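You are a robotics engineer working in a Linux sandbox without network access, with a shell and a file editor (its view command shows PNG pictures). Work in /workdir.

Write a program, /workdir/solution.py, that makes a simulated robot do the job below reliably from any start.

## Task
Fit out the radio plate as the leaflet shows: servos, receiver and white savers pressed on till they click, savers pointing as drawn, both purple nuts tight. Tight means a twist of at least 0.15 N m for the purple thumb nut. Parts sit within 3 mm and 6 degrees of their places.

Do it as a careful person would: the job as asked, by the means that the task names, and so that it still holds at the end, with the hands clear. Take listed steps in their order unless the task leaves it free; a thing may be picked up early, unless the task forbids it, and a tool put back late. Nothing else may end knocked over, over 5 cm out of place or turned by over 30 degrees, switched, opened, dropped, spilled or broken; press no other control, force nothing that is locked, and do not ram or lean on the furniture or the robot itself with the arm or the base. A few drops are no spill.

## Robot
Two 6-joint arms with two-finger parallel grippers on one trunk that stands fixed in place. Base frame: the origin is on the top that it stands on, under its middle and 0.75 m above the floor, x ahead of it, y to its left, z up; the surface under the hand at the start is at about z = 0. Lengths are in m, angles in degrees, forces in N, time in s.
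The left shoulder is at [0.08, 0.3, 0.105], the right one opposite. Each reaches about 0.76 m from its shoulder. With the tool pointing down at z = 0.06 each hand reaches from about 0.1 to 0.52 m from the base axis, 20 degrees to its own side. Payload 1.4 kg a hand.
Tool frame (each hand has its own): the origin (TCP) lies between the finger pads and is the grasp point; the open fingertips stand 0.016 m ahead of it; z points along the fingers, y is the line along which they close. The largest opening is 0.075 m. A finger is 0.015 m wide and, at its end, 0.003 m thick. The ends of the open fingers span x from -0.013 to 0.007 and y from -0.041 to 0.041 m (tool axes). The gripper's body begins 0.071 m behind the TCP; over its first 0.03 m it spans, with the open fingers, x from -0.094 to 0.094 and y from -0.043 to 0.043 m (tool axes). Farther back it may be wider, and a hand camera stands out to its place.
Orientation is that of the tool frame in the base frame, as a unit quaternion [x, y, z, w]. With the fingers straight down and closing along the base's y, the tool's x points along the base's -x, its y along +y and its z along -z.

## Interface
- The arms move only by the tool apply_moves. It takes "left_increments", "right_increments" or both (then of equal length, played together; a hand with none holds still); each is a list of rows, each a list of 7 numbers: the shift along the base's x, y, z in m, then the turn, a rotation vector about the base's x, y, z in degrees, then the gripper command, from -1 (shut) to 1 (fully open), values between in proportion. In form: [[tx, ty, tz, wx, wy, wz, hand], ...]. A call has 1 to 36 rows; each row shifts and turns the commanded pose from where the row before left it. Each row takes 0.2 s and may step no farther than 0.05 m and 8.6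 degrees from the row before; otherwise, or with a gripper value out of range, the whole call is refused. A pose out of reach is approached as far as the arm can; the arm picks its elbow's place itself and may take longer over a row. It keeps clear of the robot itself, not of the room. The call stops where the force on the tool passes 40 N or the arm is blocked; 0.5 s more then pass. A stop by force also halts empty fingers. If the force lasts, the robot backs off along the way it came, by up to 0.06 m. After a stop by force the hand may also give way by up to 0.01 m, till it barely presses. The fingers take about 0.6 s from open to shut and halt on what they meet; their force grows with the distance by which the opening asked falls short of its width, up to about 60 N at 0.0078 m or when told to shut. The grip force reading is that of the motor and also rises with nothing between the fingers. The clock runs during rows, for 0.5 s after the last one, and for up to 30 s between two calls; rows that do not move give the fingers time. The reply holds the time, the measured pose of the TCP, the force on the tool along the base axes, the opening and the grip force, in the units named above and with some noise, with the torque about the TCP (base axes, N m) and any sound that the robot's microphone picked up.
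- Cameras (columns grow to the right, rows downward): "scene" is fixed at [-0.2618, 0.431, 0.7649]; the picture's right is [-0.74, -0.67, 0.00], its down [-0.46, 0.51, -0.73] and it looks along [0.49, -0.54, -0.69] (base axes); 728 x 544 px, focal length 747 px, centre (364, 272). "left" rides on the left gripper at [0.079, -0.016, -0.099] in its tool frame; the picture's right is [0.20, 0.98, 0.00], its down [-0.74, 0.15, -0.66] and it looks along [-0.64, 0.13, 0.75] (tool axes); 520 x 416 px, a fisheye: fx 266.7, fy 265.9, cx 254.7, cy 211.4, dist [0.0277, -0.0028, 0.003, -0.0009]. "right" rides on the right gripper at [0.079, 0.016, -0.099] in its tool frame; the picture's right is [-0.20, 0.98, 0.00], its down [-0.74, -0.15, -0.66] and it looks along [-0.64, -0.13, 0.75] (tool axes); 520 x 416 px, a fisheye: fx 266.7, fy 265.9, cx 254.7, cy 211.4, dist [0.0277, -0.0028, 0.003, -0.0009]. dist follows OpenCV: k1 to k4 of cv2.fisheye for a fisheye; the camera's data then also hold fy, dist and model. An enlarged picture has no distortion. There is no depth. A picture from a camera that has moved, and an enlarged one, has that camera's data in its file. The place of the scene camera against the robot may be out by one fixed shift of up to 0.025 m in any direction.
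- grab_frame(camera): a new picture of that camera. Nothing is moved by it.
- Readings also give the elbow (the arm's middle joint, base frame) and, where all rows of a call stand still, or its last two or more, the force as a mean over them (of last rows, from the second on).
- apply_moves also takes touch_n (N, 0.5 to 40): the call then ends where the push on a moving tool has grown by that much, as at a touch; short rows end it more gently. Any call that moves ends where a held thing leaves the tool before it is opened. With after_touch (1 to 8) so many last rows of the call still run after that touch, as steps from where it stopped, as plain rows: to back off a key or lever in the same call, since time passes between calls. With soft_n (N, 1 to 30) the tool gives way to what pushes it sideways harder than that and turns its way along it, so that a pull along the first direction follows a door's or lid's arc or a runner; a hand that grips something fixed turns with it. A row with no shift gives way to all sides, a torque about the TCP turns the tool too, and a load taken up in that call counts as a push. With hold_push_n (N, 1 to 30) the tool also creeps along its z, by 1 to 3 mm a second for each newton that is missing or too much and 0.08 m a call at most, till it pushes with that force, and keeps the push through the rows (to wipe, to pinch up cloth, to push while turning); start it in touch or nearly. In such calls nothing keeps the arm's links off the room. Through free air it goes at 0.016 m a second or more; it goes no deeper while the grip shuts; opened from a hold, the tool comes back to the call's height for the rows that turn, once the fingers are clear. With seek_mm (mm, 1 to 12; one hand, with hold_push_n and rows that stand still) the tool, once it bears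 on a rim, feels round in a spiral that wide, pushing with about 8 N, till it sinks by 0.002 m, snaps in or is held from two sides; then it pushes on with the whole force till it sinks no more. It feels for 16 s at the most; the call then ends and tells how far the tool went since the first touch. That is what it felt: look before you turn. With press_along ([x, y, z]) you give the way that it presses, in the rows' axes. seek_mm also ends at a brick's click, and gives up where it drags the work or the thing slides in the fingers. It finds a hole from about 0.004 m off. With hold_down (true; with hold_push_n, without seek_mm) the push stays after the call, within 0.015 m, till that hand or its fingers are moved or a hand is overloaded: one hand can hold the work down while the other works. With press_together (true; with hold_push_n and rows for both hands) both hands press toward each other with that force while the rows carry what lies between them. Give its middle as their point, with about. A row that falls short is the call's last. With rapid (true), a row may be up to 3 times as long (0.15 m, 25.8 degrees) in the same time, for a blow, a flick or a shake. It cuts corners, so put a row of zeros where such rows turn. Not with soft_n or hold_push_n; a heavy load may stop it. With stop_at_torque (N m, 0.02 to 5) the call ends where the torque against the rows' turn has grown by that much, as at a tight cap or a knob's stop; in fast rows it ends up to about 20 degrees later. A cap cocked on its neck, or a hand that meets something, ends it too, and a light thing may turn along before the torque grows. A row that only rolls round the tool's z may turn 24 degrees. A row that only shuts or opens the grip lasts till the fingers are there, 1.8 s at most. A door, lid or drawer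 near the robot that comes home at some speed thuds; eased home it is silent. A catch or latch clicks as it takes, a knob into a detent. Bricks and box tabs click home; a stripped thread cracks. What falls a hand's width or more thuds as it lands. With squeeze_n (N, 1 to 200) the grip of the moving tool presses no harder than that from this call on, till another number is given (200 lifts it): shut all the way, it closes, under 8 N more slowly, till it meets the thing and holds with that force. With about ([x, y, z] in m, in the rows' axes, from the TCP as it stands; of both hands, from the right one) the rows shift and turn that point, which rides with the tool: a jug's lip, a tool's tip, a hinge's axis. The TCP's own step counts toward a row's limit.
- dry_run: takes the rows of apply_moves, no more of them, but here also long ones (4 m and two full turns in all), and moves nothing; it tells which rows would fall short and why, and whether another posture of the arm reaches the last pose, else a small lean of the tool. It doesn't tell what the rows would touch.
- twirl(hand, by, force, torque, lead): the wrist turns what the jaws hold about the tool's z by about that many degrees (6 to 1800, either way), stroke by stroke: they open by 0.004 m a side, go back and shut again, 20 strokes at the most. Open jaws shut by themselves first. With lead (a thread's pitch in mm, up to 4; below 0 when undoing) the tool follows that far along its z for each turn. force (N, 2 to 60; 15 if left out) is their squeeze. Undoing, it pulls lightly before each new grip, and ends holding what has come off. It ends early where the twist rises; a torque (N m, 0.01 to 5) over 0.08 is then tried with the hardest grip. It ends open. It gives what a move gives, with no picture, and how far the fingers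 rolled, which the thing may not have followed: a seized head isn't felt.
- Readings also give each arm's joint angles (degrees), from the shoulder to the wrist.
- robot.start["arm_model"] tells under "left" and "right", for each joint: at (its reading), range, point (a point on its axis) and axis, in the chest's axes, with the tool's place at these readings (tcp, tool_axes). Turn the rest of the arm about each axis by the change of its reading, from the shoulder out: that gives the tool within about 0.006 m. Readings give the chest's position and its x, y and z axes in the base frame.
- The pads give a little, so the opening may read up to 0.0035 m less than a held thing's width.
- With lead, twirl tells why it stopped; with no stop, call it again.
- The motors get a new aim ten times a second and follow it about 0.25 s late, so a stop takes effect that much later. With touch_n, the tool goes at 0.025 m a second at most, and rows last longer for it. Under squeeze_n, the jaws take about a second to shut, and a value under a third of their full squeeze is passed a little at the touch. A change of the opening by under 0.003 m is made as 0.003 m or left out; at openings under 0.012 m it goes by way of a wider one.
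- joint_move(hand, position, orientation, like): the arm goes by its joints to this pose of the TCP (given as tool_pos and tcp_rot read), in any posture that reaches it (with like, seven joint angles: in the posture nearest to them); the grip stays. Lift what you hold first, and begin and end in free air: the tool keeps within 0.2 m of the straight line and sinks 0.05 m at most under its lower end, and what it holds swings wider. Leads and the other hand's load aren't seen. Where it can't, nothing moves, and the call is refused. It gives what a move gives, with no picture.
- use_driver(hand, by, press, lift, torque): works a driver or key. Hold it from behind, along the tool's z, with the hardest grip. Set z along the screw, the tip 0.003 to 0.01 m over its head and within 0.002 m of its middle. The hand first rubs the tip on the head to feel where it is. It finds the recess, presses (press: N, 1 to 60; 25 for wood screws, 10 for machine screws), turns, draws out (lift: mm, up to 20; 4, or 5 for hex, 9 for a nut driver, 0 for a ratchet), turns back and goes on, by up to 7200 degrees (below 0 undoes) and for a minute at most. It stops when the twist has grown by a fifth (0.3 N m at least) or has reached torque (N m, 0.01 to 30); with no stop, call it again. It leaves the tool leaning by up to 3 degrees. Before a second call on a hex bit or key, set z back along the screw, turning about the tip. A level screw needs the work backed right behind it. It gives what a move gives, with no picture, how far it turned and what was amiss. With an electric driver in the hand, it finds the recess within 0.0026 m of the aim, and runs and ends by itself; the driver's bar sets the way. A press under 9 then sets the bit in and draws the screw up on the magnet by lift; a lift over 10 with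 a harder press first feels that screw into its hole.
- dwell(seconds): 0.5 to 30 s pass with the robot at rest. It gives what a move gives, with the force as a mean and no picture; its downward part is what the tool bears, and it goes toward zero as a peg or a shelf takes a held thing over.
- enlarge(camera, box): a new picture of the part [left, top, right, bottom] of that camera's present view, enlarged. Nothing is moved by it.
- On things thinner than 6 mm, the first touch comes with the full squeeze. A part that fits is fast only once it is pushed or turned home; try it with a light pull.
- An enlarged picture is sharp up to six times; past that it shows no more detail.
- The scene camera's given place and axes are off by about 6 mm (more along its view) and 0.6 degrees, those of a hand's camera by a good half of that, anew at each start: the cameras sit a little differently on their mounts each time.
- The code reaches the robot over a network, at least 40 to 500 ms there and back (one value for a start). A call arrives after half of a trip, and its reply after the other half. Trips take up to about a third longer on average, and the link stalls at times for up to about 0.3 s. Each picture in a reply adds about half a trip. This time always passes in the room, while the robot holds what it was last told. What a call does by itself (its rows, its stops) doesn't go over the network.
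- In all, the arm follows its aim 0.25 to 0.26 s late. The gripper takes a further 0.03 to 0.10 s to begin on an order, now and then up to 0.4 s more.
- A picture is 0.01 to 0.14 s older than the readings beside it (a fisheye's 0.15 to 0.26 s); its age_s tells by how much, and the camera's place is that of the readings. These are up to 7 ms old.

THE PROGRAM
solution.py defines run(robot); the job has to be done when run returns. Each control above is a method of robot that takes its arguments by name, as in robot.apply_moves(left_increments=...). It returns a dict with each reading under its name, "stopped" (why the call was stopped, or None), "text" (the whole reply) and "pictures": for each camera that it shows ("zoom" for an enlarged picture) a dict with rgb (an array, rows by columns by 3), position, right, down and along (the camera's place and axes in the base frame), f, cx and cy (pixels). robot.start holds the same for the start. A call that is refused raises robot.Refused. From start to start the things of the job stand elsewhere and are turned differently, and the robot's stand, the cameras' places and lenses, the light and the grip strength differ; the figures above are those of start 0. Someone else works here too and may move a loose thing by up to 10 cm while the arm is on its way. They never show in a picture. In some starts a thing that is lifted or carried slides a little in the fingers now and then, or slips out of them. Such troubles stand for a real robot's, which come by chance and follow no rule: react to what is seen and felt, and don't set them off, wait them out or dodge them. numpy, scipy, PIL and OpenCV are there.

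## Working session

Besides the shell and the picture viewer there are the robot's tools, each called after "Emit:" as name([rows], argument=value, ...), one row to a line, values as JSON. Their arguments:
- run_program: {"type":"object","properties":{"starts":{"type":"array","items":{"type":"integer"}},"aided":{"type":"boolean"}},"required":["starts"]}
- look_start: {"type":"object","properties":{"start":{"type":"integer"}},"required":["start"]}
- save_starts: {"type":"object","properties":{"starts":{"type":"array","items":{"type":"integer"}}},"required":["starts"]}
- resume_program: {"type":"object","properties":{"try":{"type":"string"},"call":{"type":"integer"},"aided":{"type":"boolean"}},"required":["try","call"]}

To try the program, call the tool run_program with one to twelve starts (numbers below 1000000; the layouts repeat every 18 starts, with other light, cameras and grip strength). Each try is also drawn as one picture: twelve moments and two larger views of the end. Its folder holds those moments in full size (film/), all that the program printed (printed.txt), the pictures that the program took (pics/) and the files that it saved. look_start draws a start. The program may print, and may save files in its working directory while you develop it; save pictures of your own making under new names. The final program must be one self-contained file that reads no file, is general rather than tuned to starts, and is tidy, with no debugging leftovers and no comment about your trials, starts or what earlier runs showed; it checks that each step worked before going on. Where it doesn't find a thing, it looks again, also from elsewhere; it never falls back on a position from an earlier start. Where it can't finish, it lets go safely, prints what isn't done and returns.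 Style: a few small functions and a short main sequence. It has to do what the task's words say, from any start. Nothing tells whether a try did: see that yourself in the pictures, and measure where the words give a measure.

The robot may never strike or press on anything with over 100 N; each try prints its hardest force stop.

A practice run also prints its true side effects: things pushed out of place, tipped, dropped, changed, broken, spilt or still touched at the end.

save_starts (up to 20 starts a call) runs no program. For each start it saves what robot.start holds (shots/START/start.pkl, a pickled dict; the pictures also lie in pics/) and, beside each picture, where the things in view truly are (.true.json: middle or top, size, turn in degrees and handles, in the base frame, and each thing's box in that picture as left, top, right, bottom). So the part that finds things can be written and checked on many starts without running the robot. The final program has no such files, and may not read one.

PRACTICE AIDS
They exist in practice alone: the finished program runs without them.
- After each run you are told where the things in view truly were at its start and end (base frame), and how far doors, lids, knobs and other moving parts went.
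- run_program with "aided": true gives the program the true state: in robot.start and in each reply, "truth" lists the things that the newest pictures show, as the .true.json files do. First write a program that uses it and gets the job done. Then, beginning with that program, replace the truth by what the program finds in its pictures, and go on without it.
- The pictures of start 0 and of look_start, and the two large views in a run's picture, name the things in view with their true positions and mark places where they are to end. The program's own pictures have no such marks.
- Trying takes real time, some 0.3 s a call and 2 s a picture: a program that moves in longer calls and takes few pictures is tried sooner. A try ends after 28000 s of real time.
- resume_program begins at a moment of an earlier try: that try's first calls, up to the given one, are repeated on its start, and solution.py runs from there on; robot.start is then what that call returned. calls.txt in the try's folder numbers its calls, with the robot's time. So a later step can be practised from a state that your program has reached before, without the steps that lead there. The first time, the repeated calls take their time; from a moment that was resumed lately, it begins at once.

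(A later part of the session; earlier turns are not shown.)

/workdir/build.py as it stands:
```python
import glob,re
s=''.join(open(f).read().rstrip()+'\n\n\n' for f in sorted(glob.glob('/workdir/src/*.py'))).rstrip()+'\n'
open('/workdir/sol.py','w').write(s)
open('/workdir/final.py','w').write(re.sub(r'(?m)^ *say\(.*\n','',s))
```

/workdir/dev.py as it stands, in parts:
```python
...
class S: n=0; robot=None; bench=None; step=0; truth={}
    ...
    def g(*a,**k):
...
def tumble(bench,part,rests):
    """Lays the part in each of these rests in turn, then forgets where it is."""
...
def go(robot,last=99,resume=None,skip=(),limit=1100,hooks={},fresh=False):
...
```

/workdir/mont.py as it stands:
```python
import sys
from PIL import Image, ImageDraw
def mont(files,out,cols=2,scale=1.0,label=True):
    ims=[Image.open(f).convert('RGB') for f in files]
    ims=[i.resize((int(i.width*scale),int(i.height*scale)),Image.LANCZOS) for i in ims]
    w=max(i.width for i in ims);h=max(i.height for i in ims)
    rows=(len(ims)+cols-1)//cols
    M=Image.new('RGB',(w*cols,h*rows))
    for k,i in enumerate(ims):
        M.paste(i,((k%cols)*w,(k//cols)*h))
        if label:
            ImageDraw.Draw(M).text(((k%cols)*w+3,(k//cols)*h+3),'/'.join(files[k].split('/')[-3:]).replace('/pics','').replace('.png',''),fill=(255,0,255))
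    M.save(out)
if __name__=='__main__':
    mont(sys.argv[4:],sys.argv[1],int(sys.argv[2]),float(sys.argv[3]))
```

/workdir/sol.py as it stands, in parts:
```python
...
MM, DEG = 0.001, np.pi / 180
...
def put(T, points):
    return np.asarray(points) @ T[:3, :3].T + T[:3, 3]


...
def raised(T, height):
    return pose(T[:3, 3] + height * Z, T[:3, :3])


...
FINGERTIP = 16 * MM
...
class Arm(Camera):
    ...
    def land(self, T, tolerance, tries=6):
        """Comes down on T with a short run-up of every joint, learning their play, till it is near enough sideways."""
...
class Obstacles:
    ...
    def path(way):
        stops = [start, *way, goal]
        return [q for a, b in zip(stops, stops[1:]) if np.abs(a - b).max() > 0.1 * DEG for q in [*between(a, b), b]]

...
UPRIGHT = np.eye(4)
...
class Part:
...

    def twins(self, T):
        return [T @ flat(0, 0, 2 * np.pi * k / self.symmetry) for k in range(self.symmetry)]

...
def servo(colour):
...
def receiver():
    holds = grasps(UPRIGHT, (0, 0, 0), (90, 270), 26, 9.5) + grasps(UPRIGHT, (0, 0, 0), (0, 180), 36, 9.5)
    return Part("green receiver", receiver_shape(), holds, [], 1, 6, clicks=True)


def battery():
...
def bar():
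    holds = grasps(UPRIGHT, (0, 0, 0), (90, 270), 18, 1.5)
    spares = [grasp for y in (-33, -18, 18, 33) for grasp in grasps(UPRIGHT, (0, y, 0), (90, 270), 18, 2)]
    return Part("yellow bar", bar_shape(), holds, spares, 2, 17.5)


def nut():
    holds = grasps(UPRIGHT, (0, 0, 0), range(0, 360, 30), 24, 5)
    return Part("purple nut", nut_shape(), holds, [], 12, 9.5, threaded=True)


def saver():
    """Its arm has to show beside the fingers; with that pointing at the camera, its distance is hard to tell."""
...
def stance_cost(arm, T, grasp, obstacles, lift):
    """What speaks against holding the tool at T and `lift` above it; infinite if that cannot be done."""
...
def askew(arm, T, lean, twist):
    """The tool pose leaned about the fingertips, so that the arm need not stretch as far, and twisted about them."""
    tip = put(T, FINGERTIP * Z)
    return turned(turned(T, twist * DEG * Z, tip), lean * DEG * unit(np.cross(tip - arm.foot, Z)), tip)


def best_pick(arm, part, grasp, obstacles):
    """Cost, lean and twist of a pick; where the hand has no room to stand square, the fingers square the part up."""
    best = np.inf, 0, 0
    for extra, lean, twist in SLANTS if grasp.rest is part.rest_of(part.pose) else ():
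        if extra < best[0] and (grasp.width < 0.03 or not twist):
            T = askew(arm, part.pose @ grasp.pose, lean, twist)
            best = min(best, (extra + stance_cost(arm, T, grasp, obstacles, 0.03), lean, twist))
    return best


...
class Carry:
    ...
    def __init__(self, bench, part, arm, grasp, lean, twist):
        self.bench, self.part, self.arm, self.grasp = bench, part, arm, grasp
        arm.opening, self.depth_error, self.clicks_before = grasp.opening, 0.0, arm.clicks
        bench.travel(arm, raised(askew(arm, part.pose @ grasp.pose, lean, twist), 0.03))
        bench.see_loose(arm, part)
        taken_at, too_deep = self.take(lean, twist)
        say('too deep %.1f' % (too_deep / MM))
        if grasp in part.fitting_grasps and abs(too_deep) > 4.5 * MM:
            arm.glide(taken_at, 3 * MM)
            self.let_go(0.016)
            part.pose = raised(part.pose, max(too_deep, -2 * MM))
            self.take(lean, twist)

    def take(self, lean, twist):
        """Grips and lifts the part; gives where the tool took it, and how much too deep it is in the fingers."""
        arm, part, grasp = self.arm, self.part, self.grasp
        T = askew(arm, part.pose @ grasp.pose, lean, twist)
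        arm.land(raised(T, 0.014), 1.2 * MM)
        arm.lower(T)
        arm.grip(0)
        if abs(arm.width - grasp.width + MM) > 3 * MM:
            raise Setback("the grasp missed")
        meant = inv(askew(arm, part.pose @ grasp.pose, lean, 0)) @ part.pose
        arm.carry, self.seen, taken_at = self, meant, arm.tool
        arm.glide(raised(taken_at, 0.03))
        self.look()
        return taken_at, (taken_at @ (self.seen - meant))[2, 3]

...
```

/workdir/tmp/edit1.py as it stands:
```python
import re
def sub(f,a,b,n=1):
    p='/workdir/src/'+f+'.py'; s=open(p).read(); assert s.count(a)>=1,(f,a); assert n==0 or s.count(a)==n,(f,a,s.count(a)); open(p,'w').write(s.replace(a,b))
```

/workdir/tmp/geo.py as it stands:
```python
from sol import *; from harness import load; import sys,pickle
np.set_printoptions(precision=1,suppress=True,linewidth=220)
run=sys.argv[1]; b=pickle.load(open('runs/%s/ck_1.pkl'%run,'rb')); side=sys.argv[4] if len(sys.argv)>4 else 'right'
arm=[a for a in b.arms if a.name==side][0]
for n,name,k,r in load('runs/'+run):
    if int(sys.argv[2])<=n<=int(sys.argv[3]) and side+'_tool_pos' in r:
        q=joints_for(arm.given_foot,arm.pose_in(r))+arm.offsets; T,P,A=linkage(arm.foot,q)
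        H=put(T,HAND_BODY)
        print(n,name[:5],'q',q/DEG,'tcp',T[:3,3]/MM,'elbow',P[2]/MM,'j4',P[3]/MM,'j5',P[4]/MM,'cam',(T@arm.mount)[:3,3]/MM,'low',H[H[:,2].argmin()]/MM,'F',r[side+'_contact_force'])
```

Emit:
run_program(starts=[407,401,404,411], aided=true)

```text
start 407: the program ran to its end; ended at 429 s after 203 calls; force stops 0; side effects: none; picture: runs/060_start407/film.png
truly, at the start (base frame, m): radio plate middle [0.254, -0.073, 0.045], turned -94.0 degrees; orange battery pack middle [0.352, -0.278, 0.015], turned 15.0 degrees; yellow battery bar middle [0.181, -0.223, 0.004], turned -60.0 degrees; blue servo middle [0.225, 0.177, 0.01], turned -145.0 degrees; white servo saver middle [0.163, -0.021, 0.006], turned 148.0 degrees; red servo middle [0.382, -0.015, 0.01], turned 115.0 degrees; white servo saver middle [0.397, 0.045, 0.006], turned -74.0 degrees; green receiver middle [0.463, 0.214, 0.009], turned -150.0 degrees; purple thumb nut middle [0.285, -0.225, 0.008], turned 158.0 degrees; purple thumb nut middle [0.405, -0.089, 0.008], turned 50.0 degrees; intake trumpet middle [0.355, 0.271, 0.021], turned -90.0 degrees; intake trumpet middle [0.359, 0.323, 0.021], turned -90.0 degrees; brass thumb nut middle [0.42, 0.295, 0.008], turned -90.0 degrees; intake trumpet middle [0.359, 0.219, 0.021], turned -90.0 degrees; brass thumb nut middle [0.42, 0.36, 0.008], turned -90.0 degrees; intake trumpet middle [0.355, 0.375, 0.021], turned -90.0 degrees
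truly, at the end (base frame, m): radio plate middle [0.254, -0.073, 0.045], turned -94.0 degrees; orange battery pack middle [0.352, -0.278, 0.015], turned 15.0 degrees; yellow battery bar middle [0.181, -0.223, 0.004], turned -60.0 degrees; blue servo middle [0.26, 0.001, 0.038], turned -95.0 degrees; white servo saver middle [0.163, -0.021, 0.006], turned 148.0 degrees; red servo middle [0.321, 0.115, 0.025], turned -105.0 degrees; white servo saver middle [0.397, 0.045, 0.006], turned -74.0 degrees; green receiver middle [0.463, 0.214, 0.009], turned -150.0 degrees; purple thumb nut middle [0.285, -0.225, 0.008], turned 158.0 degrees; purple thumb nut middle [0.405, -0.089, 0.008], turned 50.0 degrees; intake trumpet middle [0.359, 0.219, 0.021], turned -90.0 degrees; intake trumpet middle [0.355, 0.271, 0.021], turned -90.0 degrees; cylinder head middle [0.274, 0.3, 0.017], turned -90.0 degrees; brass thumb nut middle [0.42, 0.295, 0.008], turned -90.0 degrees; intake trumpet middle [0.359, 0.323, 0.021], turned -90.0 degrees; intake trumpet middle [0.355, 0.375, 0.021], turned -90.0 degrees
~~~~~~~~~~~~~~^^^^^^^
  File "solution.py", line 5, in red
    def red(b): p=b.parts[1]; dev.tumble(b,p,[UPRIGHT,p.rests[3],p.rests[5]])
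                              ~~~~~~~~~~^^^^^^^^^^^^^^^^^^^^^^^^^^^^^^^^^^^^^
  File "/workdir/dev.py", line 125, in tumble
    c,g,T=min(((C(part.pose,g)+C(T,g)+o,g,T) for g in G if g.rest is now and C(part.pose,g)<15 for T,o in zip(mids,on) if o<15),key=lambda e:e[0])
          ~~~^^^^^^^^^^^^^^^^^^^^^^^^^^^^^^^^^^^^^^^^^^^^^^^^^^^^^^^^^^^^^^^^^^^^^^^^^^^^^^^^^^^^^^^^^^^^^^^^^^^^^^^^^^^^^^^^^^^^^^^^^^^^^^^^^^^^^
ValueError: min() iterable argument is empty

start 401: the program ran to its end; ended at 489 s after 215 calls; force stops 0; side effects: none; picture: runs/060_start401/film.png
truly, at the start (base frame, m): radio plate middle [0.36, -0.178, 0.045], turned -7.0 degrees; orange battery pack middle [0.259, 0.005, 0.015], turned 75.0 degrees; yellow battery bar middle [0.269, -0.325, 0.004], turned -80.0 degrees; blue servo middle [0.155, -0.254, 0.01], turned 55.0 degrees; white servo saver middle [0.508, 0.143, 0.006], turned -149.0 degrees; red servo middle [0.164, 0.027, 0.01], turned -117.0 degrees; white servo saver middle [0.269, 0.067, 0.006], turned -15.0 degrees; green receiver middle [0.412, 0.06, 0.009], turned 144.0 degrees; purple thumb nut middle [0.357, -0.321, 0.008], turned 139.0 degrees; purple thumb nut middle [0.381, -0.079, 0.008], turned -14.0 degrees; intake trumpet middle [0.355, 0.271, 0.021], turned -90.0 degrees; intake trumpet middle [0.359, 0.323, 0.021], turned -90.0 degrees; brass thumb nut middle [0.42, 0.295, 0.008], turned -90.0 degrees; intake trumpet middle [0.359, 0.219, 0.021], turned -90.0 degrees; brass thumb nut middle [0.42, 0.36, 0.008], turned -90.0 degrees; intake trumpet middle [0.355, 0.375, 0.021], turned -90.0 degrees
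truly, at the end (base frame, m): radio plate middle [0.36, -0.177, 0.045], turned -8.0 degrees; orange battery pack middle [0.259, 0.005, 0.015], turned 75.0 degrees; yellow battery bar middle [0.269, -0.325, 0.004], turned -80.0 degrees; blue servo middle [0.287, -0.167, 0.038], turned -8.0 degrees; white servo saver middle [0.508, 0.143, 0.006], turned -149.0 degrees; red servo middle [0.17, 0.119, 0.025], turned -89.0 degrees; white servo saver middle [0.269, 0.067, 0.006], turned -15.0 degrees; green receiver middle [0.412, 0.06, 0.009], turned 144.0 degrees; purple thumb nut middle [0.357, -0.321, 0.008], turned 139.0 degrees; purple thumb nut middle [0.381, -0.079, 0.008], turned -14.0 degrees; cylinder head middle [0.274, 0.3, 0.017], turned -90.0 degrees; intake trumpet middle [0.359, 0.219, 0.021], turned -90.0 degrees; intake trumpet middle [0.355, 0.271, 0.021], turned -90.0 degrees; intake trumpet middle [0.359, 0.323, 0.021], turned -90.0 degrees; brass thumb nut middle [0.42, 0.295, 0.008], turned -90.0 degrees; intake trumpet middle [0.355, 0.375, 0.021], turned -90.0 degrees
~~~~~~~~~~~~~~^^^^^^^
  File "solution.py", line 5, in red
    def red(b): p=b.parts[1]; dev.tumble(b,p,[UPRIGHT,p.rests[3],p.rests[5]])
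                              ~~~~~~~~~~^^^^^^^^^^^^^^^^^^^^^^^^^^^^^^^^^^^^^
  File "/workdir/dev.py", line 125, in tumble
    c,g,T=min(((C(part.pose,g)+C(T,g)+o,g,T) for g in G if g.rest is now and C(part.pose,g)<15 for T,o in zip(mids,on) if o<15),key=lambda e:e[0])
          ~~~^^^^^^^^^^^^^^^^^^^^^^^^^^^^^^^^^^^^^^^^^^^^^^^^^^^^^^^^^^^^^^^^^^^^^^^^^^^^^^^^^^^^^^^^^^^^^^^^^^^^^^^^^^^^^^^^^^^^^^^^^^^^^^^^^^^^^
ValueError: min() iterable argument is empty

start 404: the program ran to its end; ended at 469 s after 234 calls; force stops 0; side effects: none; picture: runs/060_start404/film.png
truly, at the start (base frame, m): radio plate middle [0.348, -0.185, 0.045], turned 82.0 degrees; orange battery pack middle [0.164, -0.349, 0.015], turned -145.0 degrees; yellow battery bar middle [0.188, -0.531, 0.004], turned -100.0 degrees; blue servo middle [0.336, -0.376, 0.01], turned 18.0 degrees; white servo saver middle [0.428, -0.325, 0.006], turned 67.0 degrees; red servo middle [0.461, -0.187, 0.01], turned 59.0 degrees; white servo saver middle [0.245, -0.164, 0.006], turned 92.0 degrees; green receiver middle [0.458, -0.572, 0.009], turned 74.0 degrees; purple thumb nut middle [0.364, -0.588, 0.008], turned -172.0 degrees; purple thumb nut middle [0.481, -0.409, 0.008], turned -31.0 degrees; camshaft middle [0.45, 0.27, 0.019], turned -90.0 degrees; engine crankcase middle [0.345, 0.27, 0.07], turned -90.0 degrees; crankshaft middle [0.487, 0.269, 0.025], turned -90.0 degrees; wooden shaft rest middle [0.47, 0.27, 0.015], turned -90.0 degrees; intake trumpet middle [0.405, 0.125, 0.021], turned -90.0 degrees; brass thumb nut middle [0.47, 0.11, 0.008], turned -90.0 degrees
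truly, at the end (base frame, m): radio plate middle [0.348, -0.185, 0.045], turned 82.0 degrees; orange battery pack middle [0.164, -0.349, 0.015], turned -145.0 degrees; blue servo middle [0.337, -0.258, 0.038], turned 82.0 degrees; white servo saver middle [0.428, -0.325, 0.006], turned 67.0 degrees; red servo middle [0.091, 0.003, 0.01], turned -92.0 degrees; white servo saver middle [0.245, -0.164, 0.006], turned 92.0 degrees; green receiver middle [0.458, -0.572, 0.009], turned 74.0 degrees; purple thumb nut middle [0.481, -0.409, 0.008], turned -31.0 degrees; cylinder head middle [0.324, 0.05, 0.017], turned -90.0 degrees; intake trumpet middle [0.409, -0.031, 0.021], turned -90.0 degrees; intake trumpet middle [0.405, 0.021, 0.021], turned -90.0 degrees; intake trumpet middle [0.409, 0.073, 0.021], turned -90.0 degrees; intake trumpet middle [0.405, 0.125, 0.021], turned -90.0 degrees; brass thumb nut middle [0.47, 0.045, 0.008], turned -90.0 degrees
Setback with the steering servo: it does not lie as it did.
Setback with the steering servo: it does not lie as it did.
Setback with the steering servo: it is not in the fingers as it should be.
~~~~~~~~~~~~~~^^^^^^^
  File "solution.py", line 5, in red
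    def red(b): p=b.parts[1]; dev.tumble(b,p,[UPRIGHT,p.rests[3],p.rests[5]])
                              ~~~~~~~~~~^^^^^^^^^^^^^^^^^^^^^^^^^^^^^^^^^^^^^
  File "/workdir/dev.py", line 125, in tumble
    c,g,T=min(((C(part.pose,g)+C(T,g)+o,g,T) for g in G if g.rest is now and C(part.pose,g)<15 for T,o in zip(mids,on) if o<15),key=lambda e:e[0])
          ~~~^^^^^^^^^^^^^^^^^^^^^^^^^^^^^^^^^^^^^^^^^^^^^^^^^^^^^^^^^^^^^^^^^^^^^^^^^^^^^^^^^^^^^^^^^^^^^^^^^^^^^^^^^^^^^^^^^^^^^^^^^^^^^^^^^^^^^
ValueError: min() iterable argument is empty

start 411: the program ran to its end; ended at 515 s after 219 calls; force stops 0; side effects: none; picture: runs/060_start411/film.png
truly, at the start (base frame, m): radio plate middle [0.334, -0.134, 0.045], turned -90.0 degrees; orange battery pack middle [0.142, -0.228, 0.015], turned 155.0 degrees; yellow battery bar middle [0.229, -0.369, 0.004], turned -103.0 degrees; blue servo middle [0.431, 0.076, 0.01], turned 29.0 degrees; white servo saver middle [0.421, -0.271, 0.006], turned 35.0 degrees; red servo middle [0.228, -0.184, 0.01], turned -81.0 degrees; white servo saver middle [0.494, -0.18, 0.006], turned 170.0 degrees; green receiver middle [0.176, 0.001, 0.009], turned 4.0 degrees; purple thumb nut middle [0.436, -0.003, 0.008], turned -59.0 degrees; purple thumb nut middle [0.402, -0.345, 0.008], turned -117.0 degrees; intake trumpet middle [0.409, 0.273, 0.021], turned -90.0 degrees; intake trumpet middle [0.405, 0.325, 0.021], turned -90.0 degrees; intake trumpet middle [0.405, 0.221, 0.021], turned -90.0 degrees; brass thumb nut middle [0.47, 0.31, 0.008], turned -90.0 degrees; cylinder head middle [0.324, 0.25, 0.017], turned -90.0 degrees; brass thumb nut middle [0.47, 0.245, 0.008], turned -90.0 degrees
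truly, at the end (base frame, m): radio plate middle [0.334, -0.134, 0.045], turned -90.0 degrees; orange battery pack middle [0.142, -0.228, 0.015], turned 155.0 degrees; yellow battery bar middle [0.229, -0.369, 0.004], turned -103.0 degrees; blue servo middle [0.335, -0.06, 0.038], turned -91.0 degrees; white servo saver middle [0.421, -0.271, 0.006], turned 35.0 degrees; red servo middle [0.196, 0.153, 0.025], turned 45.0 degrees; white servo saver middle [0.494, -0.18, 0.006], turned 170.0 degrees; green receiver middle [0.176, 0.001, 0.009], turned 4.0 degrees; purple thumb nut middle [0.436, -0.003, 0.008], turned -59.0 degrees; purple thumb nut middle [0.402, -0.345, 0.008], turned -117.0 degrees; cylinder head middle [0.324, 0.25, 0.017], turned -90.0 degrees; intake trumpet middle [0.409, 0.169, 0.021], turned -90.0 degrees; intake trumpet middle [0.405, 0.221, 0.021], turned -90.0 degrees; intake trumpet middle [0.409, 0.273, 0.021], turned -90.0 degrees; intake trumpet middle [0.405, 0.325, 0.021], turned -90.0 degrees; brass thumb nut middle [0.47, 0.245, 0.008], turned -90.0 degrees
~~~~~~~~~~~~~~^^^^^^^
  File "solution.py", line 5, in red
    def red(b): p=b.parts[1]; dev.tumble(b,p,[UPRIGHT,p.rests[3],p.rests[5]])
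                              ~~~~~~~~~~^^^^^^^^^^^^^^^^^^^^^^^^^^^^^^^^^^^^^
  File "/workdir/dev.py", line 125, in tumble
    c,g,T=min(((C(part.pose,g)+C(T,g)+o,g,T) for g in G if g.rest is now and C(part.pose,g)<15 for T,o in zip(mids,on) if o<15),key=lambda e:e[0])
          ~~~^^^^^^^^^^^^^^^^^^^^^^^^^^^^^^^^^^^^^^^^^^^^^^^^^^^^^^^^^^^^^^^^^^^^^^^^^^^^^^^^^^^^^^^^^^^^^^^^^^^^^^^^^^^^^^^^^^^^^^^^^^^^^^^^^^^^^
ValueError: min() iterable argument is empty
```

```bash
cd /workdir; for s in 404 407; do echo == $s; sed -n '/STEP 2\|TUMBLE/,$p' runs/060_start$s/log.txt | grep -v "see_plate\|identify [a-z]* [a-z]* \[\|OFF\|lower" | cut -c1-170 | head -70; done
```

```text
== 404
[51] TUMBLE blue servo 6.52898300001732 40 [0. 0. 1.] [180. -40.   0.]
[54] loose blue servo 0.68 0.79 [ -0.    0.1  -0.    7.9 179.8   0.7]
[54] see_loose score 0.79/382 FAILED 2.3s
[54] tumble setback it does not lie as it did
[59] TUMBLE blue servo 7.637094082493714 40 [0. 0. 1.] [180. -40.   0.]
[61] loose blue servo 0.80 0.80 [ 0.  -0.   0.1  0.1 -0.1  0. ]
[61] see_loose score 0.80/375 [ 325.9 -387.5    7.4] 2.2s
[66] see_held score 0.81/352 [-0.2  0.2  3.3 -0.7  0.9 -0.1] 0.9s
[66] too deep -2.6
[69] see_held score 0.73/301 [-0.3 -0.2  0.7  0.6 -0.   0.3] 0.9s
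[74] TUMBLE blue servo 4.485209787097121 24 [ 0.  -1.   0.3] [170.6  58.4  19.4]
[76] loose blue servo 0.75 0.75 [-0.   0.  -0.1  0.   0.   0. ]
[76] see_loose score 0.75/375 [183.2 -37.3  26.7] 2.6s
[81] see_held score 0.68/260 [-1.6 -0.  -1.9 -0.1 -0.3  0.1] 0.9s
[81] too deep 1.1
[83] see_held score 0.62/260 [-0.5 -0.1  0.1  0.1 -0.6 -0.1] 1.3s
[90] truth [('blue serv', [0.169, 0.049, 0.025], 150.0, 74)]
[90] STEP 2 t 169.2
[92] identify score 0.72/323 blue servo 1.8s
[92] PLAN blue servo right -40 [0. 0.] [180. -40.   0.]
[94] loose blue servo 0.28 0.40 [  -9.1  -13.8   26.1  -67.9 -111.5 -123.8]
[94] see_loose score 0.40/265 FAILED 2.8s
[94] SETBACK it does not lie as it did
[95]   >> apply_moves right hand out of reach, approached as far as the arm can: row 1 (row 1: the arm can't take that pose from this posture; short by 0.0 m and 6.0 degr
[102] identify score 0.72/322 blue servo 1.9s
[102] PLAN blue servo right -30 [0. 0.] [180. -40.   0.]
[104] loose blue servo 0.17 0.25 [ -2.   -7.6  16.6  90.4 -22.9   9.7]
[104] see_loose score 0.25/294 FAILED 2.6s
[104] SETBACK it does not lie as it did
[111] identify score 0.77/320 blue servo 1.9s
[111] PLAN blue servo right 0 [0. 0.] [262. -80.  10.]
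[113] loose blue servo 0.71 0.71 [-0.  0. -0. -0. -0. -0.]
[113] see_loose score 0.71/371 [145.2  68.4  16.4] 2.2s
[119] see_held score 0.80/216 [-0.3  0.  -0.6  0.4 -0.4  0.2] 1.0s
[119] too deep 0.6
[121] see_held score 0.82/217 [ 0.2 -0.  -0.3  0.1 -0.2  0. ] 1.0s
[127] PLAN blue servo right -45 [0. 0.] [180. -40.   0.]
[129] loose blue servo 0.74 0.74 [ 0.2  0.  -0.  -0.  -0.1  0. ]
[129] see_loose score 0.74/408 [241.5 -81.7  15.2] 2.7s
[134] see_held score 0.71/366 [ 1.   0.2 -0.6 -0.4  0.1  0.1] 1.1s
[134] too deep -0.3
[136] see_held score 0.66/368 [-0.4  0.1  0.5 -0.3 -0.2 -0.2] 1.0s
[142] PLAN blue servo right 0 [0. 0.] None
[144] loose blue servo 0.73 0.73 [0. 0. 0. 0. 0. 0.]
[144] see_loose score 0.73/376 [182.1 -39.6  24.4] 2.5s
[149]   >> apply_moves stopped in row 7 (right hand): the held thing left the tool; the commanded pose is now the measured one
[151] see_held score 0.32/250 FAILED 1.3s
[151] SETBACK it is not in the fingers as it should be
[157] PLAN blue servo right 0 [0. 0.] None
[159] loose blue servo 0.75 0.75 [ 0.  0. -0.  0.  0.  0.]
[159] see_loose score 0.75/378 [189.9 -38.6  24.3] 2.8s
[164] see_held score 0.62/290 [-0.1  0.3 -1.  -1.  -0.  -0.2] 1.0s
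[164] too deep 1.0
[166] see_held score 0.63/290 [ 0.1  0.1 -0.2  0.  -0.   0. ] 1.4s
[171] see_held score 0.64/289 [ 0.4 -0.1 -0.3  0.2  0.2 -0. ] 1.0s
[174] see_held score 0.64/290 [-0.5 -0.1  0.5 -0.1 -0.3 -0. ] 1.1s
[177] see_held score 0.71/237 [ 2.4  0.5 -2.2  0.2  1.   0.1] 1.0s
[183] see_held score 0.60/293 [ 0.  -0.4 -0.   0.6  0.   0.2] 0.9s
[186] see_held score 0.61/293 [ 0.  -0.  -0.   0.1  0.  -0. ] 1.1s
[191] see_held score 0.67/293 [-0.   0.3  0.  -0.4 -0.  -0.2] 1.0s
[194] see_held score 0.72/236 [ 0.1  0.1 -0.1 -0.1  0.1 -0.1] 1.0s
[197] press 12 [-0.   0.1 -0.2 -0.1  0.  -0.1] [0.4, -0.1, 10.0]
[198] see_held score 0.68/226 [ 0. -0. -0. -0.  0. -0.] 1.0s
[200]   >> apply_moves heard: snap
[200] press 18 [ 0.4 -0.1 -0.9  0.1 -0.1  0. ] [2.3, -1.1, 7.8]
[202] CHECKPOINT 2
[202] TUMBLE red servo 4.349892788581041 0 [1. 0. 0.] [171.   59.1  10. ]
[204] loose red servo 0.84 0.84 [-0.  -0.   0.1  0.   0.1  0. ]
[204] see_loose score 0.84/314 [ 452.7 -193.4   11. ] 2.3s
[209] see_held score 0.81/200 [-0.4  0.1  0.8 -0.1  1.1  0.3] 0.9s
== 407
[44] TUMBLE blue servo 6.131525213000154 -24 [1. 0. 0.] [322. 120.  10.]
[47] loose blue servo 0.83 0.83 [ 0.  0. -0.  0. -0.  0.]
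[47] see_loose score 0.83/345 [226.9 180.7  14.5] 2.5s
[54] see_held score 0.70/244 [-0.5 -0.1 -2.4 -0.7  0.1 -0.4] 1.2s
[54] too deep 2.3
[56] see_held score 0.70/238 [ 0.   0.  -0.   0.3 -0.2  0.2] 1.0s
[61] TUMBLE blue servo 4.005633356167671 -45 [0. 0. 1.] [300. 120.   0.]
[63] loose blue servo 0.76 0.44 [ 4.9 -2.2 -0.9 -0.3 -0.  -2.5]
[63] see_loose score 0.76/406 [302.8 120.4  15.1] 2.5s
[69] see_held score 0.70/335 [-0.5 -0.1  0.4 -0.5 -0.4  0.5] 1.1s
[69] too deep 0.1
[71] see_held score 0.68/335 [-0.1  0.   0.   0.  -0.1 -0.1] 1.2s
[76] TUMBLE blue servo 3.0447557657924307 -24 [0. 0. 1.] [ 400. -180.    0.]
[78] loose blue servo 0.73 0.73 [ 0.   0.1 -0.1 -0.1  0.   0. ]
[78] see_loose score 0.73/377 [303.3 119.6  25.3] 2.3s
[83] see_held score 0.70/299 [ 0.2  0.8  0.4 -1.4 -0.8 -0.2] 1.2s
[83] too deep -0.5
[85] see_held score 0.69/299 [-0.1 -0.   0.1  0.1 -0.1  0.1] 1.0s
[90] TUMBLE blue servo 2.1802103422184387 45 [ 0.  -1.   0.3] [181.3 100.   19.4]
[92] loose blue servo 0.70 0.49 [-0.4 -0.4 -0.2  0.   0.  -1.4]
[92] see_loose score 0.70/381 [ 399.7 -184.1   23. ] 2.6s
[98] see_held score 0.60/274 [ 0.9  0.1 -0.6 -0.1 -1.   0.2] 1.0s
[98] too deep 0.0
[101] see_held score 0.64/275 [-0.  -0.1  0.6 -0.1  0.6 -0.1] 1.2s
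[109] truth [('blue serv', [0.16, 0.095, 0.025], 91.0, 74)]
[109] STEP 2 t 226.5
[111] identify score 0.64/390 blue servo 2.2s
[112] identify score 0.81/268 yellow bar 1.2s
[112] PLAN blue servo right 30 [0. 0.] [160.  40.   0.]
[115] loose blue servo 0.65 0.64 [ 0.4  0.1 -1.2 -0.3 -1.  -0.1]
[115] see_loose score 0.65/318 [159.1  99.9  28.9] 2.0s
[120] see_held score 0.68/249 [-0.3  0.   0.   0.5 -0.8  0.8] 1.1s
[120] too deep -0.2
[122] see_held score 0.67/254 [-0.2 -0.1  0.2 -0.1 -0.3 -0.3] 1.4s
[129] identify score 0.81/268 yellow bar 1.2s
[129] PLAN blue servo right 0 [0. 0.] None
[131] loose blue servo 0.78 0.77 [ 0.   0.2 -0.4 -0.3  0.1  0. ]
[131] see_loose score 0.78/394 [161.7  41.3  24.5] 2.4s
[136] see_held score 0.65/289 [ 0.6  0.3  1.3 -0.4 -0.8 -0.3] 1.0s
[136] too deep -1.3
[138] see_held score 0.67/274 [ 0.1  0.   0.  -0.4  0.3  0.2] 1.0s
[143] see_held score 0.67/273 [-0.1 -0.  -0.1  0.1 -0.3 -0.1] 1.3s
[146] see_held score 0.67/273 [-0. -0.  0.  0. -0. -0.] 1.1s
[149] see_held score 0.69/210 [ 0.8  0.  -0.5  0.2  0.8  0.3] 1.1s
[152] press 12 [ 0.   0.  -0.1  0.  -0.  -0. ] [1.1, 0.6, 8.0]
[153] see_held score 0.71/203 [ 0.1  0.  -0.1  0.  -0.  -0. ] 1.1s
[155]   >> apply_moves heard: snap
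[155] press 18 [ 0.1 -0.1 -0.9  0.1 -0.1 -0. ] [1.9, 1.5, 8.6]
[157] CHECKPOINT 2
[157] TUMBLE red servo 4.197466215742285 -12 [1. 0. 0.] [224.4 175.6  10. ]
[159] loose red servo 0.80 0.80 [ 0.  0. -0.  0.  0.  0.]
[159] see_loose score 0.80/316 [384.7 -11.8  10.4] 2.5s
[164] see_held score 0.80/170 [-1.2  0.1  0.6  0.1  0.1 -0.3] 1.0s
[164] too deep -0.3
[166] see_held score 0.78/169 [ 0.1 -0.  -0.1 -0.1  0.2 -0.1] 1.3s
[172] TUMBLE red servo 3.3030646843000393 -45 [0. 0. 1.] [320. 120.   0.]
[174] loose red servo 0.70 0.68 [-0.   0.4 -0.1  0.2 -0.  -0.4]
[174] see_loose score 0.70/375 [238.9 161.2  13.5] 2.9s
[179] see_held score 0.67/337 [-0.9  0.   2.1 -0.1 -0.5 -0.2] 1.5s
[179] too deep -0.9
[181] see_held score 0.70/336 [ 0.1 -0.1 -0.1  0.2  0.1  0. ] 1.0s
[186] TUMBLE red servo 2.1946372005756833 45 [0.  1.  0.3] [340.6 114.5  19.4]
[189] loose red servo 0.74 0.52 [ 1.4  2.8 -2.  -0.9  0.8  1.2]
[189] see_loose score 0.74/375 [324.  119.9  25.9] 2.3s
[196] see_held score 0.66/277 [-4.7  0.1  5.4 -0.1 -0.8 -0.3] 1.1s
[196] too deep -2.3
[198] see_held score 0.68/271 [-0.  -0.2  0.6 -0.1  0.9  0.2] 1.1s
[203] Traceback (most recent call last):
  File "/workdir/dev.py", line 136, in go
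    try: sol.run(robot)
```

```bash
cd /workdir; python3 mont.py tmp/m.png 3 0.8 runs/060_start404/ov/0092* runs/060_start404/ov/0094* runs/060_start404/ov/0102* runs/060_start404/ov/0104* runs/060_start404/ov/0111* runs/060_start404/ov/0113*; ./py tmp/geo.py 060_start404 90 105 | cut -c1-200;  sed -n '/^\[92\]/,/^\[112\]/p' runs/060_start404/log.txt | cut -c1-250
```

```text
93 apply q [ 78.4  -4.3 127.7  14.1 103.   13.8] tcp [165.9  44.4  73.7] elbow [  65.3 -310.1  362.8] j4 [113.2 -77.3 278.1] j5 [123.2 -28.2 223.6] cam [ 86.9 -57.   88.3] low [122.1 -89.   71.4] F [1
95 apply q [ 78.2  -4.4 127.8  13.7 103.2  13.7] tcp [168.   44.7  74.6] elbow [  65.2 -310.5  362.7] j4 [113.8 -77.9 278.1] j5 [124.1 -28.5 224. ] cam [ 88.4 -56.5  88.3] low [ 72.1 -57.9  71.4] F [0
96 joint q [ 78.2  -4.4 127.7  13.8 103.3  13.7] tcp [168.5  44.6  74.6] elbow [  65.3 -310.3  362.7] j4 [114.1 -77.7 278.2] j5 [124.4 -28.4 224. ] cam [ 88.7 -56.4  88.3] low [ 72.3 -57.8  71.4] F [0
97 joint q [ 78.1  -4.4 127.8  13.7 103.3  13.7] tcp [168.9  44.4  74.6] elbow [  65.3 -310.4  362.7] j4 [114.4 -77.9 278.2] j5 [124.8 -28.6 224. ] cam [ 89.1 -56.6  88.3] low [ 72.7 -58.   71.4] F [1
98 apply q [ 78.1  -6.7 122.7  20.7 103.3  13.5] tcp [168.9  43.8 105. ] elbow [  63.1 -320.5  361.7] j4 [114.  -79.4 307.9] j5 [124.4 -29.8 254. ] cam [ 89.1 -57.3 118.1] low [ 72.8 -58.6 101.1] F [-
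99 apply q [ 78.1  -6.7 122.7  20.7 103.2  13.5] tcp [168.9  43.9 105.3] elbow [  63.1 -320.7  361.7] j4 [114.1 -79.6 308.1] j5 [124.6 -30.  254.2] cam [ 89.2 -57.3 118.3] low [ 72.9 -58.6 101.3] F [0
100 apply q [ -0.4 -13.3  50.1  74.7  89.5   0.3] tcp [ 330.5 -310.4  459.7] elbow [  24.4 -309.8  356.4] j4 [ 123.  -310.5  588.6] j5 [ 191.8 -311.   561.5] cam [ 208.3 -293.4  420.5] low [ 206.4 -33
103 apply q [ 80.8   6.2 112.2  30.2  99.2  17.3] tcp [140.   64.6  71.3] elbow [  73.1 -262.4  362. ] j4 [112.1 -21.5 298.2] j5 [118.3  16.6 235.1] cam [ 67.7 -34.9 111.6] low [102.2 -68.4  95.9] F [
105 apply q [ 80.8   6.7 113.5  29.6  99.7  17.3] tcp [140.5  59.5  61.2] elbow [  73.5 -259.8  361.7] j4 [112.2 -21.1 290. ] j5 [118.1  15.5 225.9] cam [ 67.6 -38.7 103.6] low [101.9 -72.7  88.8] F [
[92] identify blue servo [170.6  23.1  10. ] 0.72/323
[92] identify score 0.72/323 blue servo 1.8s
[92] PLAN blue servo right -40 [0. 0.] [180. -40.   0.]
[94] loose blue servo 0.28 0.40 [  -9.1  -13.8   26.1  -67.9 -111.5 -123.8]
[94] see_loose score 0.40/265 FAILED 2.8s
[94] SETBACK it does not lie as it did
[95]   >> apply_moves right hand out of reach, approached as far as the arm can: row 1 (row 1: the arm can't take that pose from this posture; short by 0.0 m and 6.0 degrees)
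[102] identify blue servo [157.1  44.2  10. ] 0.72/322
[102] identify score 0.72/322 blue servo 1.9s
[102] PLAN blue servo right -30 [0. 0.] [180. -40.   0.]
[104] loose blue servo 0.17 0.25 [ -2.   -7.6  16.6  90.4 -22.9   9.7]
[104] see_loose score 0.25/294 FAILED 2.6s
[104] SETBACK it does not lie as it did
[111] identify blue servo [147.7  59.8  10. ] 0.77/320
[111] identify score 0.77/320 blue servo 1.9s
[111] PLAN blue servo right 0 [0. 0.] [262. -80.  10.]
[113] loose blue servo 0.71 0.71 [-0.  0. -0. -0. -0. -0.]
[113] see_loose score 0.71/371 [145.2  68.4  16.4] 2.2s
[116] lower -0.07098889034226619
[119] see_held score 0.80/216 [-0.3  0.  -0.6  0.4 -0.4  0.2] 1.0s
[119] too deep 0.6
[121] see_held score 0.82/217 [ 0.2 -0.  -0.3  0.1 -0.2  0. ] 1.0s
[127] PLAN blue servo right -45 [0. 0.] [180. -40.   0.]
[129] loose blue servo 0.74 0.74 [ 0.2  0.  -0.  -0.  -0.1  0. ]
[129] see_loose score 0.74/408 [241.5 -81.7  15.2] 2.7s
[131] lower 0.578647563807412
[134] see_held score 0.71/366 [ 1.   0.2 -0.6 -0.4  0.1  0.1] 1.1s
[134] too deep -0.3
[136] see_held score 0.66/368 [-0.4  0.1  0.5 -0.3 -0.2 -0.2] 1.0s
[142] PLAN blue servo right 0 [0. 0.] None
[144] loose blue servo 0.73 0.73 [0. 0. 0. 0. 0. 0.]
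[144] see_loose score 0.73/376 [182.1 -39.6  24.4] 2.5s
[147] lower -0.02681511014693272
[149]   >> apply_moves stopped in row 7 (right hand): the held thing left the tool; the commanded pose is now the measured one
[151] see_held score 0.32/250 FAILED 1.3s
[151] SETBACK it is not in the fingers as it should be
[157] PLAN blue servo right 0 [0. 0.] None
[159] loose blue servo 0.75 0.75 [ 0.  0. -0.  0.  0.  0.]
[159] see_loose score 0.75/378 [189.9 -38.6  24.3] 2.8s
[161] lower 0.9752263980148113
[164] see_held score 0.62/290 [-0.1  0.3 -1.  -1.  -0.  -0.2] 1.0s
[164] too deep 1.0
[166] see_held score 0.63/290 [ 0.1  0.1 -0.2  0.  -0.   0. ] 1.4s
[167] see_plate score 0.76/225 (array([-1.1, -1.6, -1.6, -0.4, -0.3,  0. ]), array([ 340.2, -196.7,   81.8]), array([-1.1, -0. , -1.5,  4.9, -2.6, -1. ]), array([  5.3, -10.1,  -8. ])) 1.1s
[167] OFF blue ser [ 1.4 -1.9 85.4  0.7 -0.  -0.5] F [0.5, 0.7, 1.8] de 0.0
[171] see_held score 0.64/289 [ 0.4 -0.1 -0.3  0.2  0.2 -0. ] 1.0s
[172] see_plate score 0.72/213 (array([ 0.6,  0.8, -1.5, -0.4, -0.3,  0.1]), array([ 340.4, -195.8,   82. ]), array([-1.1,  0. , -1.3,  4.6, -2.7, -1.2]), array([  5.3, -10.1,  -6.7])) 1.1s
[172] OFF blue ser [-3.2  2.5 28.4  0.6  0.3  0.1] F [0.1, 0.0, 1.6] de 0.0
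[174] see_held score 0.64/290 [-0.5 -0.1  0.5 -0.1 -0.3 -0. ] 1.1s
[175] see_plate score 0.71/219 (array([ 0.4,  0.6, -1. , -0.2, -0.3,  0.1]), array([ 340.3, -195.3,   82.2]), array([-1.1,  0. , -1.3,  4.7, -2.7, -1.3]), array([  5.3, -10.1,  -6.5])) 1.1s
[175] OFF blue ser [-0.1 -0.  27.3 -0.2  0.  -0. ] F [-0.1, -0.9, 2.2] de 0.0
[177] see_held score 0.71/237 [ 2.4  0.5 -2.2  0.2  1.   0.1] 1.0s
[178] see_plate score 0.69/215 (array([ 0.2,  0.4, -1.2, -0.2, -0.3,  0.1]), array([ 340. , -194.9,   82.3]), array([-1.1,  0. , -1.3,  4.7, -2.7, -1.3]), array([  5.3, -10.1,  -6.5])) 1.2s
[178] OFF blue ser [ 0.6  1.6 22.6  0.7  0.4 -0.3] F [0.8, -1.2, 0.8] de 0.0
[183] see_held score 0.60/293 [ 0.  -0.4 -0.   0.6  0.   0.2] 0.9s
[184] see_plate score 0.71/232 (array([ 0.4,  0.2, -1.2, -0.2, -0.2,  0. ]), array([ 339.8, -194.6,   82.3]), array([-1.1,  0. , -1.3,  4.7, -2.8, -1.3]), array([  5.3, -10.1,  -6.4])) 1.1s
[184] OFF blue ser [-0.6 -0.3 29.9 -0.3  0.5 -0.3] F [-1.2, -0.7, 4.6] de -3.0
[186] see_held score 0.61/293 [ 0.  -0.  -0.   0.1  0.  -0. ] 1.1s
[187] see_plate score 0.70/232 (array([ 0.4,  0.2, -1.5, -0.1, -0.3,  0.1]), array([ 339.6, -194.4,   82.4]), array([-1.1, -0. , -1.3,  4.8, -2.8, -1.4]), array([  5.3, -10.1,  -6.3])) 1.1s
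[187] OFF blue ser [-0.6 -0.3 29.8 -0.3  0.6 -0.2] F [2.4, -0.5, 13.8] de -3.0
[191] see_held score 0.67/293 [-0.   0.3  0.  -0.4 -0.  -0.2] 1.0s
[192] see_plate score 0.71/221 (array([ 0.3,  0. , -0.6, -0.1, -0.3,  0. ]), array([ 339.4, -194.3,   82.4]), array([-1.1, -0. , -1.3,  4.8, -2.8, -1.4]), array([  5.3, -10.1,  -6.3])) 1.1s
[192] OFF blue ser [ 0.5 -0.3 26.9  0.1 -0.5  0.2] F [0.3, -1.1, 1.9] de 2.2
[194] see_held score 0.72/236 [ 0.1  0.1 -0.1 -0.1  0.1 -0.1] 1.0s
[195] see_plate score 0.69/216 (array([ 0.3,  0.1, -0.6, -0.1, -0.2,  0. ]), array([ 339.4, -194.2,   82.4]), array([-1.1, -0. , -1.3,  4.8, -2.8, -1.4]), array([  5.3, -10.1,  -6.2])) 1.0s
[195] OFF blue ser [ 0.4  0.2 19.7  0.2 -0.5  0.3] F [0.7, -1.4, 1.9] de 2.2
[197] press 12 [-0.   0.1 -0.2 -0.1  0.  -0.1] [0.4, -0.1, 10.0]
[198] see_held score 0.68/226 [ 0. -0. -0. -0.  0. -0.] 1.0s
[199] see_plate score 0.68/235 (array([ 0.5,  0.1, -1. , -0.2, -0.2, -0. ]), array([ 339.3, -194. ,   82.4]), array([-1.1, -0. , -1.2,  4.8, -2.8, -1.4]), array([  5.3, -10.1,  -6. ])) 1.1s
[199] OFF blue ser [ 0.3  0.1  1.1  0.4 -0.2  0.5] F [0.4, -0.1, 10.0] de 2.2
[200]   >> apply_moves heard: snap
[200] press 18 [ 0.4 -0.1 -0.9  0.1 -0.1  0. ] [2.3, -1.1, 7.8]
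[202] CHECKPOINT 2
[202] TUMBLE red servo 4.349892788581041 0 [1. 0. 0.] [171.   59.1  10. ]
[204] loose red servo 0.84 0.84 [-0.  -0.   0.1  0.   0.1  0. ]
[204] see_loose score 0.84/314 [ 452.7 -193.4   11. ] 2.3s
[206] lower -1.4529332896407663
[209] see_held score 0.81/200 [-0.4  0.1  0.8 -0.1  1.1  0.3] 0.9s
[209] too deep -0.8
[211] see_held score 0.80/192 [ 0.2  0.2 -0.3 -0.2  0.2 -0.3] 0.9s
[216] TUMBLE red servo 3.3030646843000326 -45 [0. 0. 1.] [180. 120.   0.]
[218] loose red servo 0.10 0.19 [ -56.2  -82.   -14.6  -49.4 -116.8  126.7]
[218] see_loose score 0.19/389 FAILED 2.4s
[218] tumble setback it does not lie as it did
[233] identify red servo [84.5 -0.2 10. ] 0.58/393
[233] identify score 0.58/393 red servo 2.2s
[234] Traceback (most recent call last):
  File "/workdir/dev.py", line 136, in go
    try: sol.run(robot)
         ~~~~~~~^^^^^^^
  File "/workdir/sol.py", line 1717, in run
    attempt(bench, *steps[0])
    ~~~~~~~^^^^^^^^^^^^^^^^^^
  File "/workdir/dev.py", line 95, in attempt
    if S.step in S.hooks: S.hooks[S.step](bench)
                          ~~~~~~~~~~~~~~~^^^^^^^
  File "solution.py", line 5, in red
    def red(b): p=b.parts[1]; dev.tumble(b,p,[UPRIGHT,p.rests[3],p.rests[5]])
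                              ~~~~~~~~~~^^^^^^^^^^^^^^^^^^^^^^^^^^^^^^^^^^^^^
  File "/workdir/dev.py", line 125, in tumble
    c,g,T=min(((C(part.pose,g)+C(T,g)+o,g,T) for g in G if g.rest is now and C(part.pose,g)<15 for T,o in zip(mids,on) if o<15),key=lambda e:e[0])
          ~~~^^^^^^^^^^^^^^^^^^^^^^^^^^^^^^^^^^^^^^^^^^^^^^^^^^^^^^^^^^^^^^^^^^^^^^^^^^^^^^^^^^^^^^^^^^^^^^^^^^^^^^^^^^^^^^^^^^^^^^^^^^^^^^^^^^^^^
ValueError: min() iterable argument is empty
```

View /workdir/tmp/m.png

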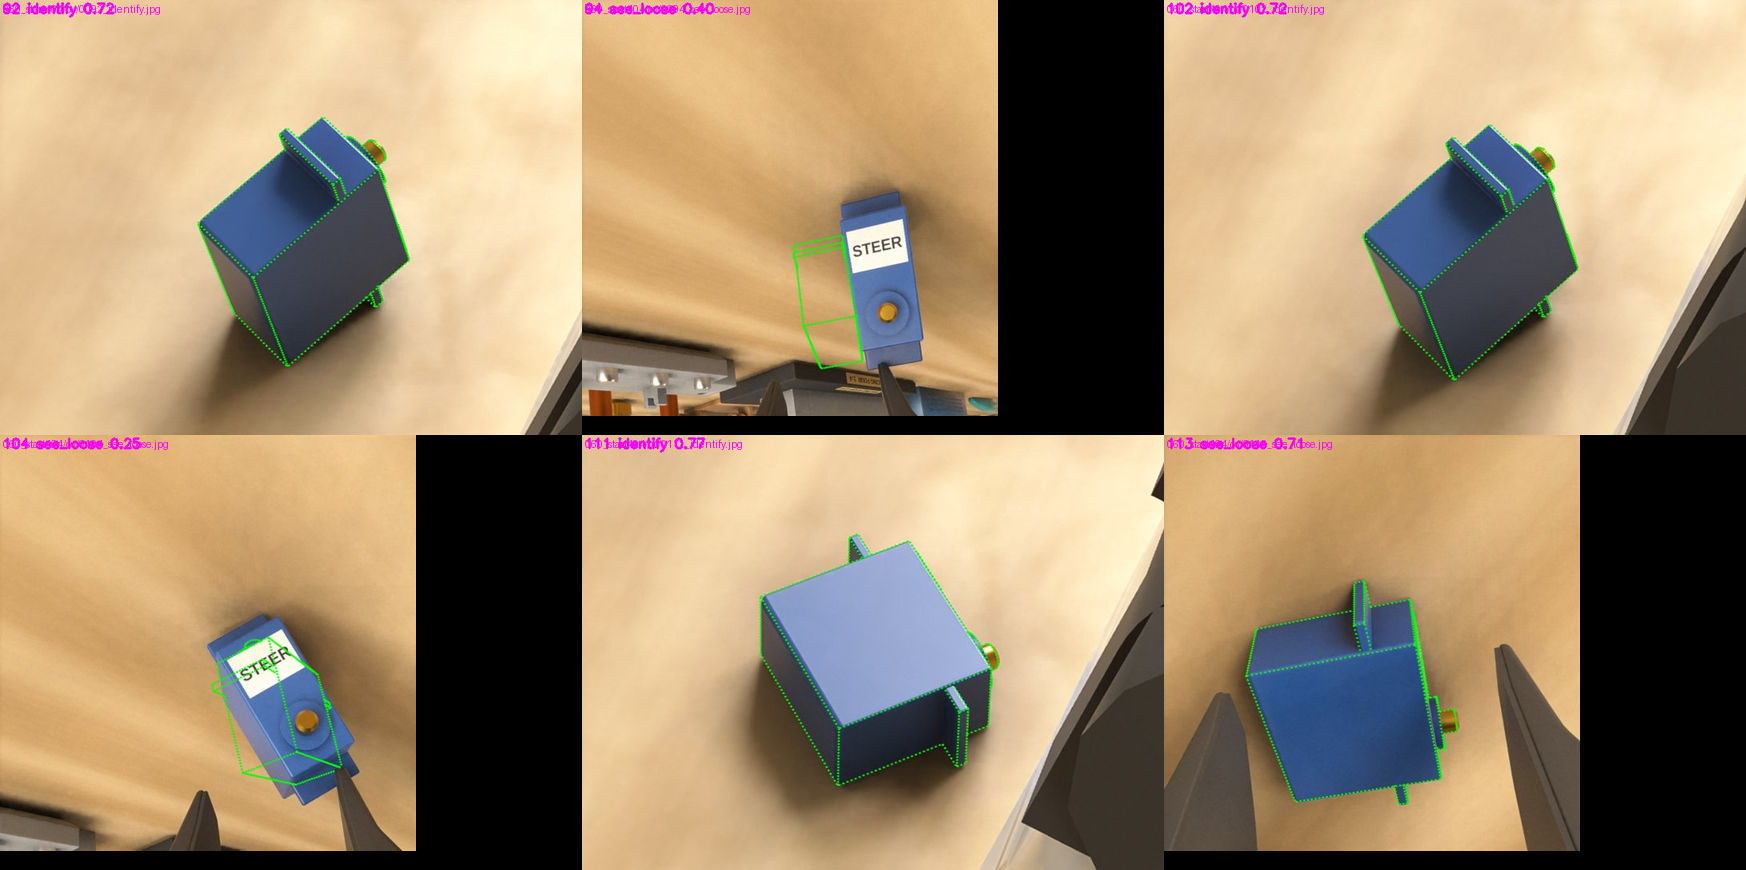

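```bash
cd /workdir/tmp; python3 - <<'EOF'
from edit1 import sub
sub('f_parts','''    def twins(self, T):''','''    def hover(self, grasp):
        """How far above a grasp the open fingers are well clear of the part."""
        top, tip = put(grasp.rest, self.shape.hull)[:, 2].max(), put(grasp.rest @ grasp.pose, FINGERTIP * Z)[2]
        return max(0.03, top - tip + 0.012)

    def twins(self, T):''')
sub('f_parts','''stance_cost(arm, T, grasp, obstacles, 0.03), lean, twist))''','''stance_cost(arm, T, grasp, obstacles, part.hover(grasp)), lean, twist))''')
sub('i_carry','''raised(askew(arm, part.pose @ grasp.pose, lean, twist), 0.03))''','''raised(askew(arm, part.pose @ grasp.pose, lean, twist), part.hover(grasp)))''')
sub('i_carry','''arm.land(raised(T, 0.014), 1.2 * MM)''','''arm.land(raised(T, part.hover(grasp) - 0.016), 1.2 * MM)''')
EOF
cd ..; python3 build.py; awk 'length>120' final.py; ./py - <<'EOF'
from sol import *
for p in (servo('red'),receiver(),battery(),bar(),nut(),saver()):
    print(p.name,[sorted({round(p.hover(g)/MM) for g in p.grasps if g.rest is r}) for r in p.rests])
EOF
cat > solution.py <<'EOF'
import sys; sys.path.insert(0,'/workdir')
import dev
from sol import *
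def blue(b): p=b.parts[0]; dev.tumble(b,p,[UPRIGHT,p.rests[3]])
def red(b): p=b.parts[1]; dev.tumble(b,p,[UPRIGHT,p.rests[4],p.rests[5]])
def pack(b): p=b.parts[3]; dev.tumble(b,p,[UPRIGHT,p.rests[1]])
def run(robot): dev.go(robot,last=6,hooks={2:blue,3:red,5:pack},limit=900)
EOF
```

```text
red servo [[30], [30], [30], [47, 48, 49, 50, 51, 52], [47, 48, 49, 50, 51, 52], [39, 40, 41, 42, 43, 44]]
green receiver [[30]]
orange battery [[30, 31, 32, 33], [37, 38, 39, 40, 41, 42], [30, 31, 32, 33], [30, 31, 32, 33], [30, 31, 32, 33]]
yellow bar [[30]]
purple nut [[30]]
white saver [[30]]
```

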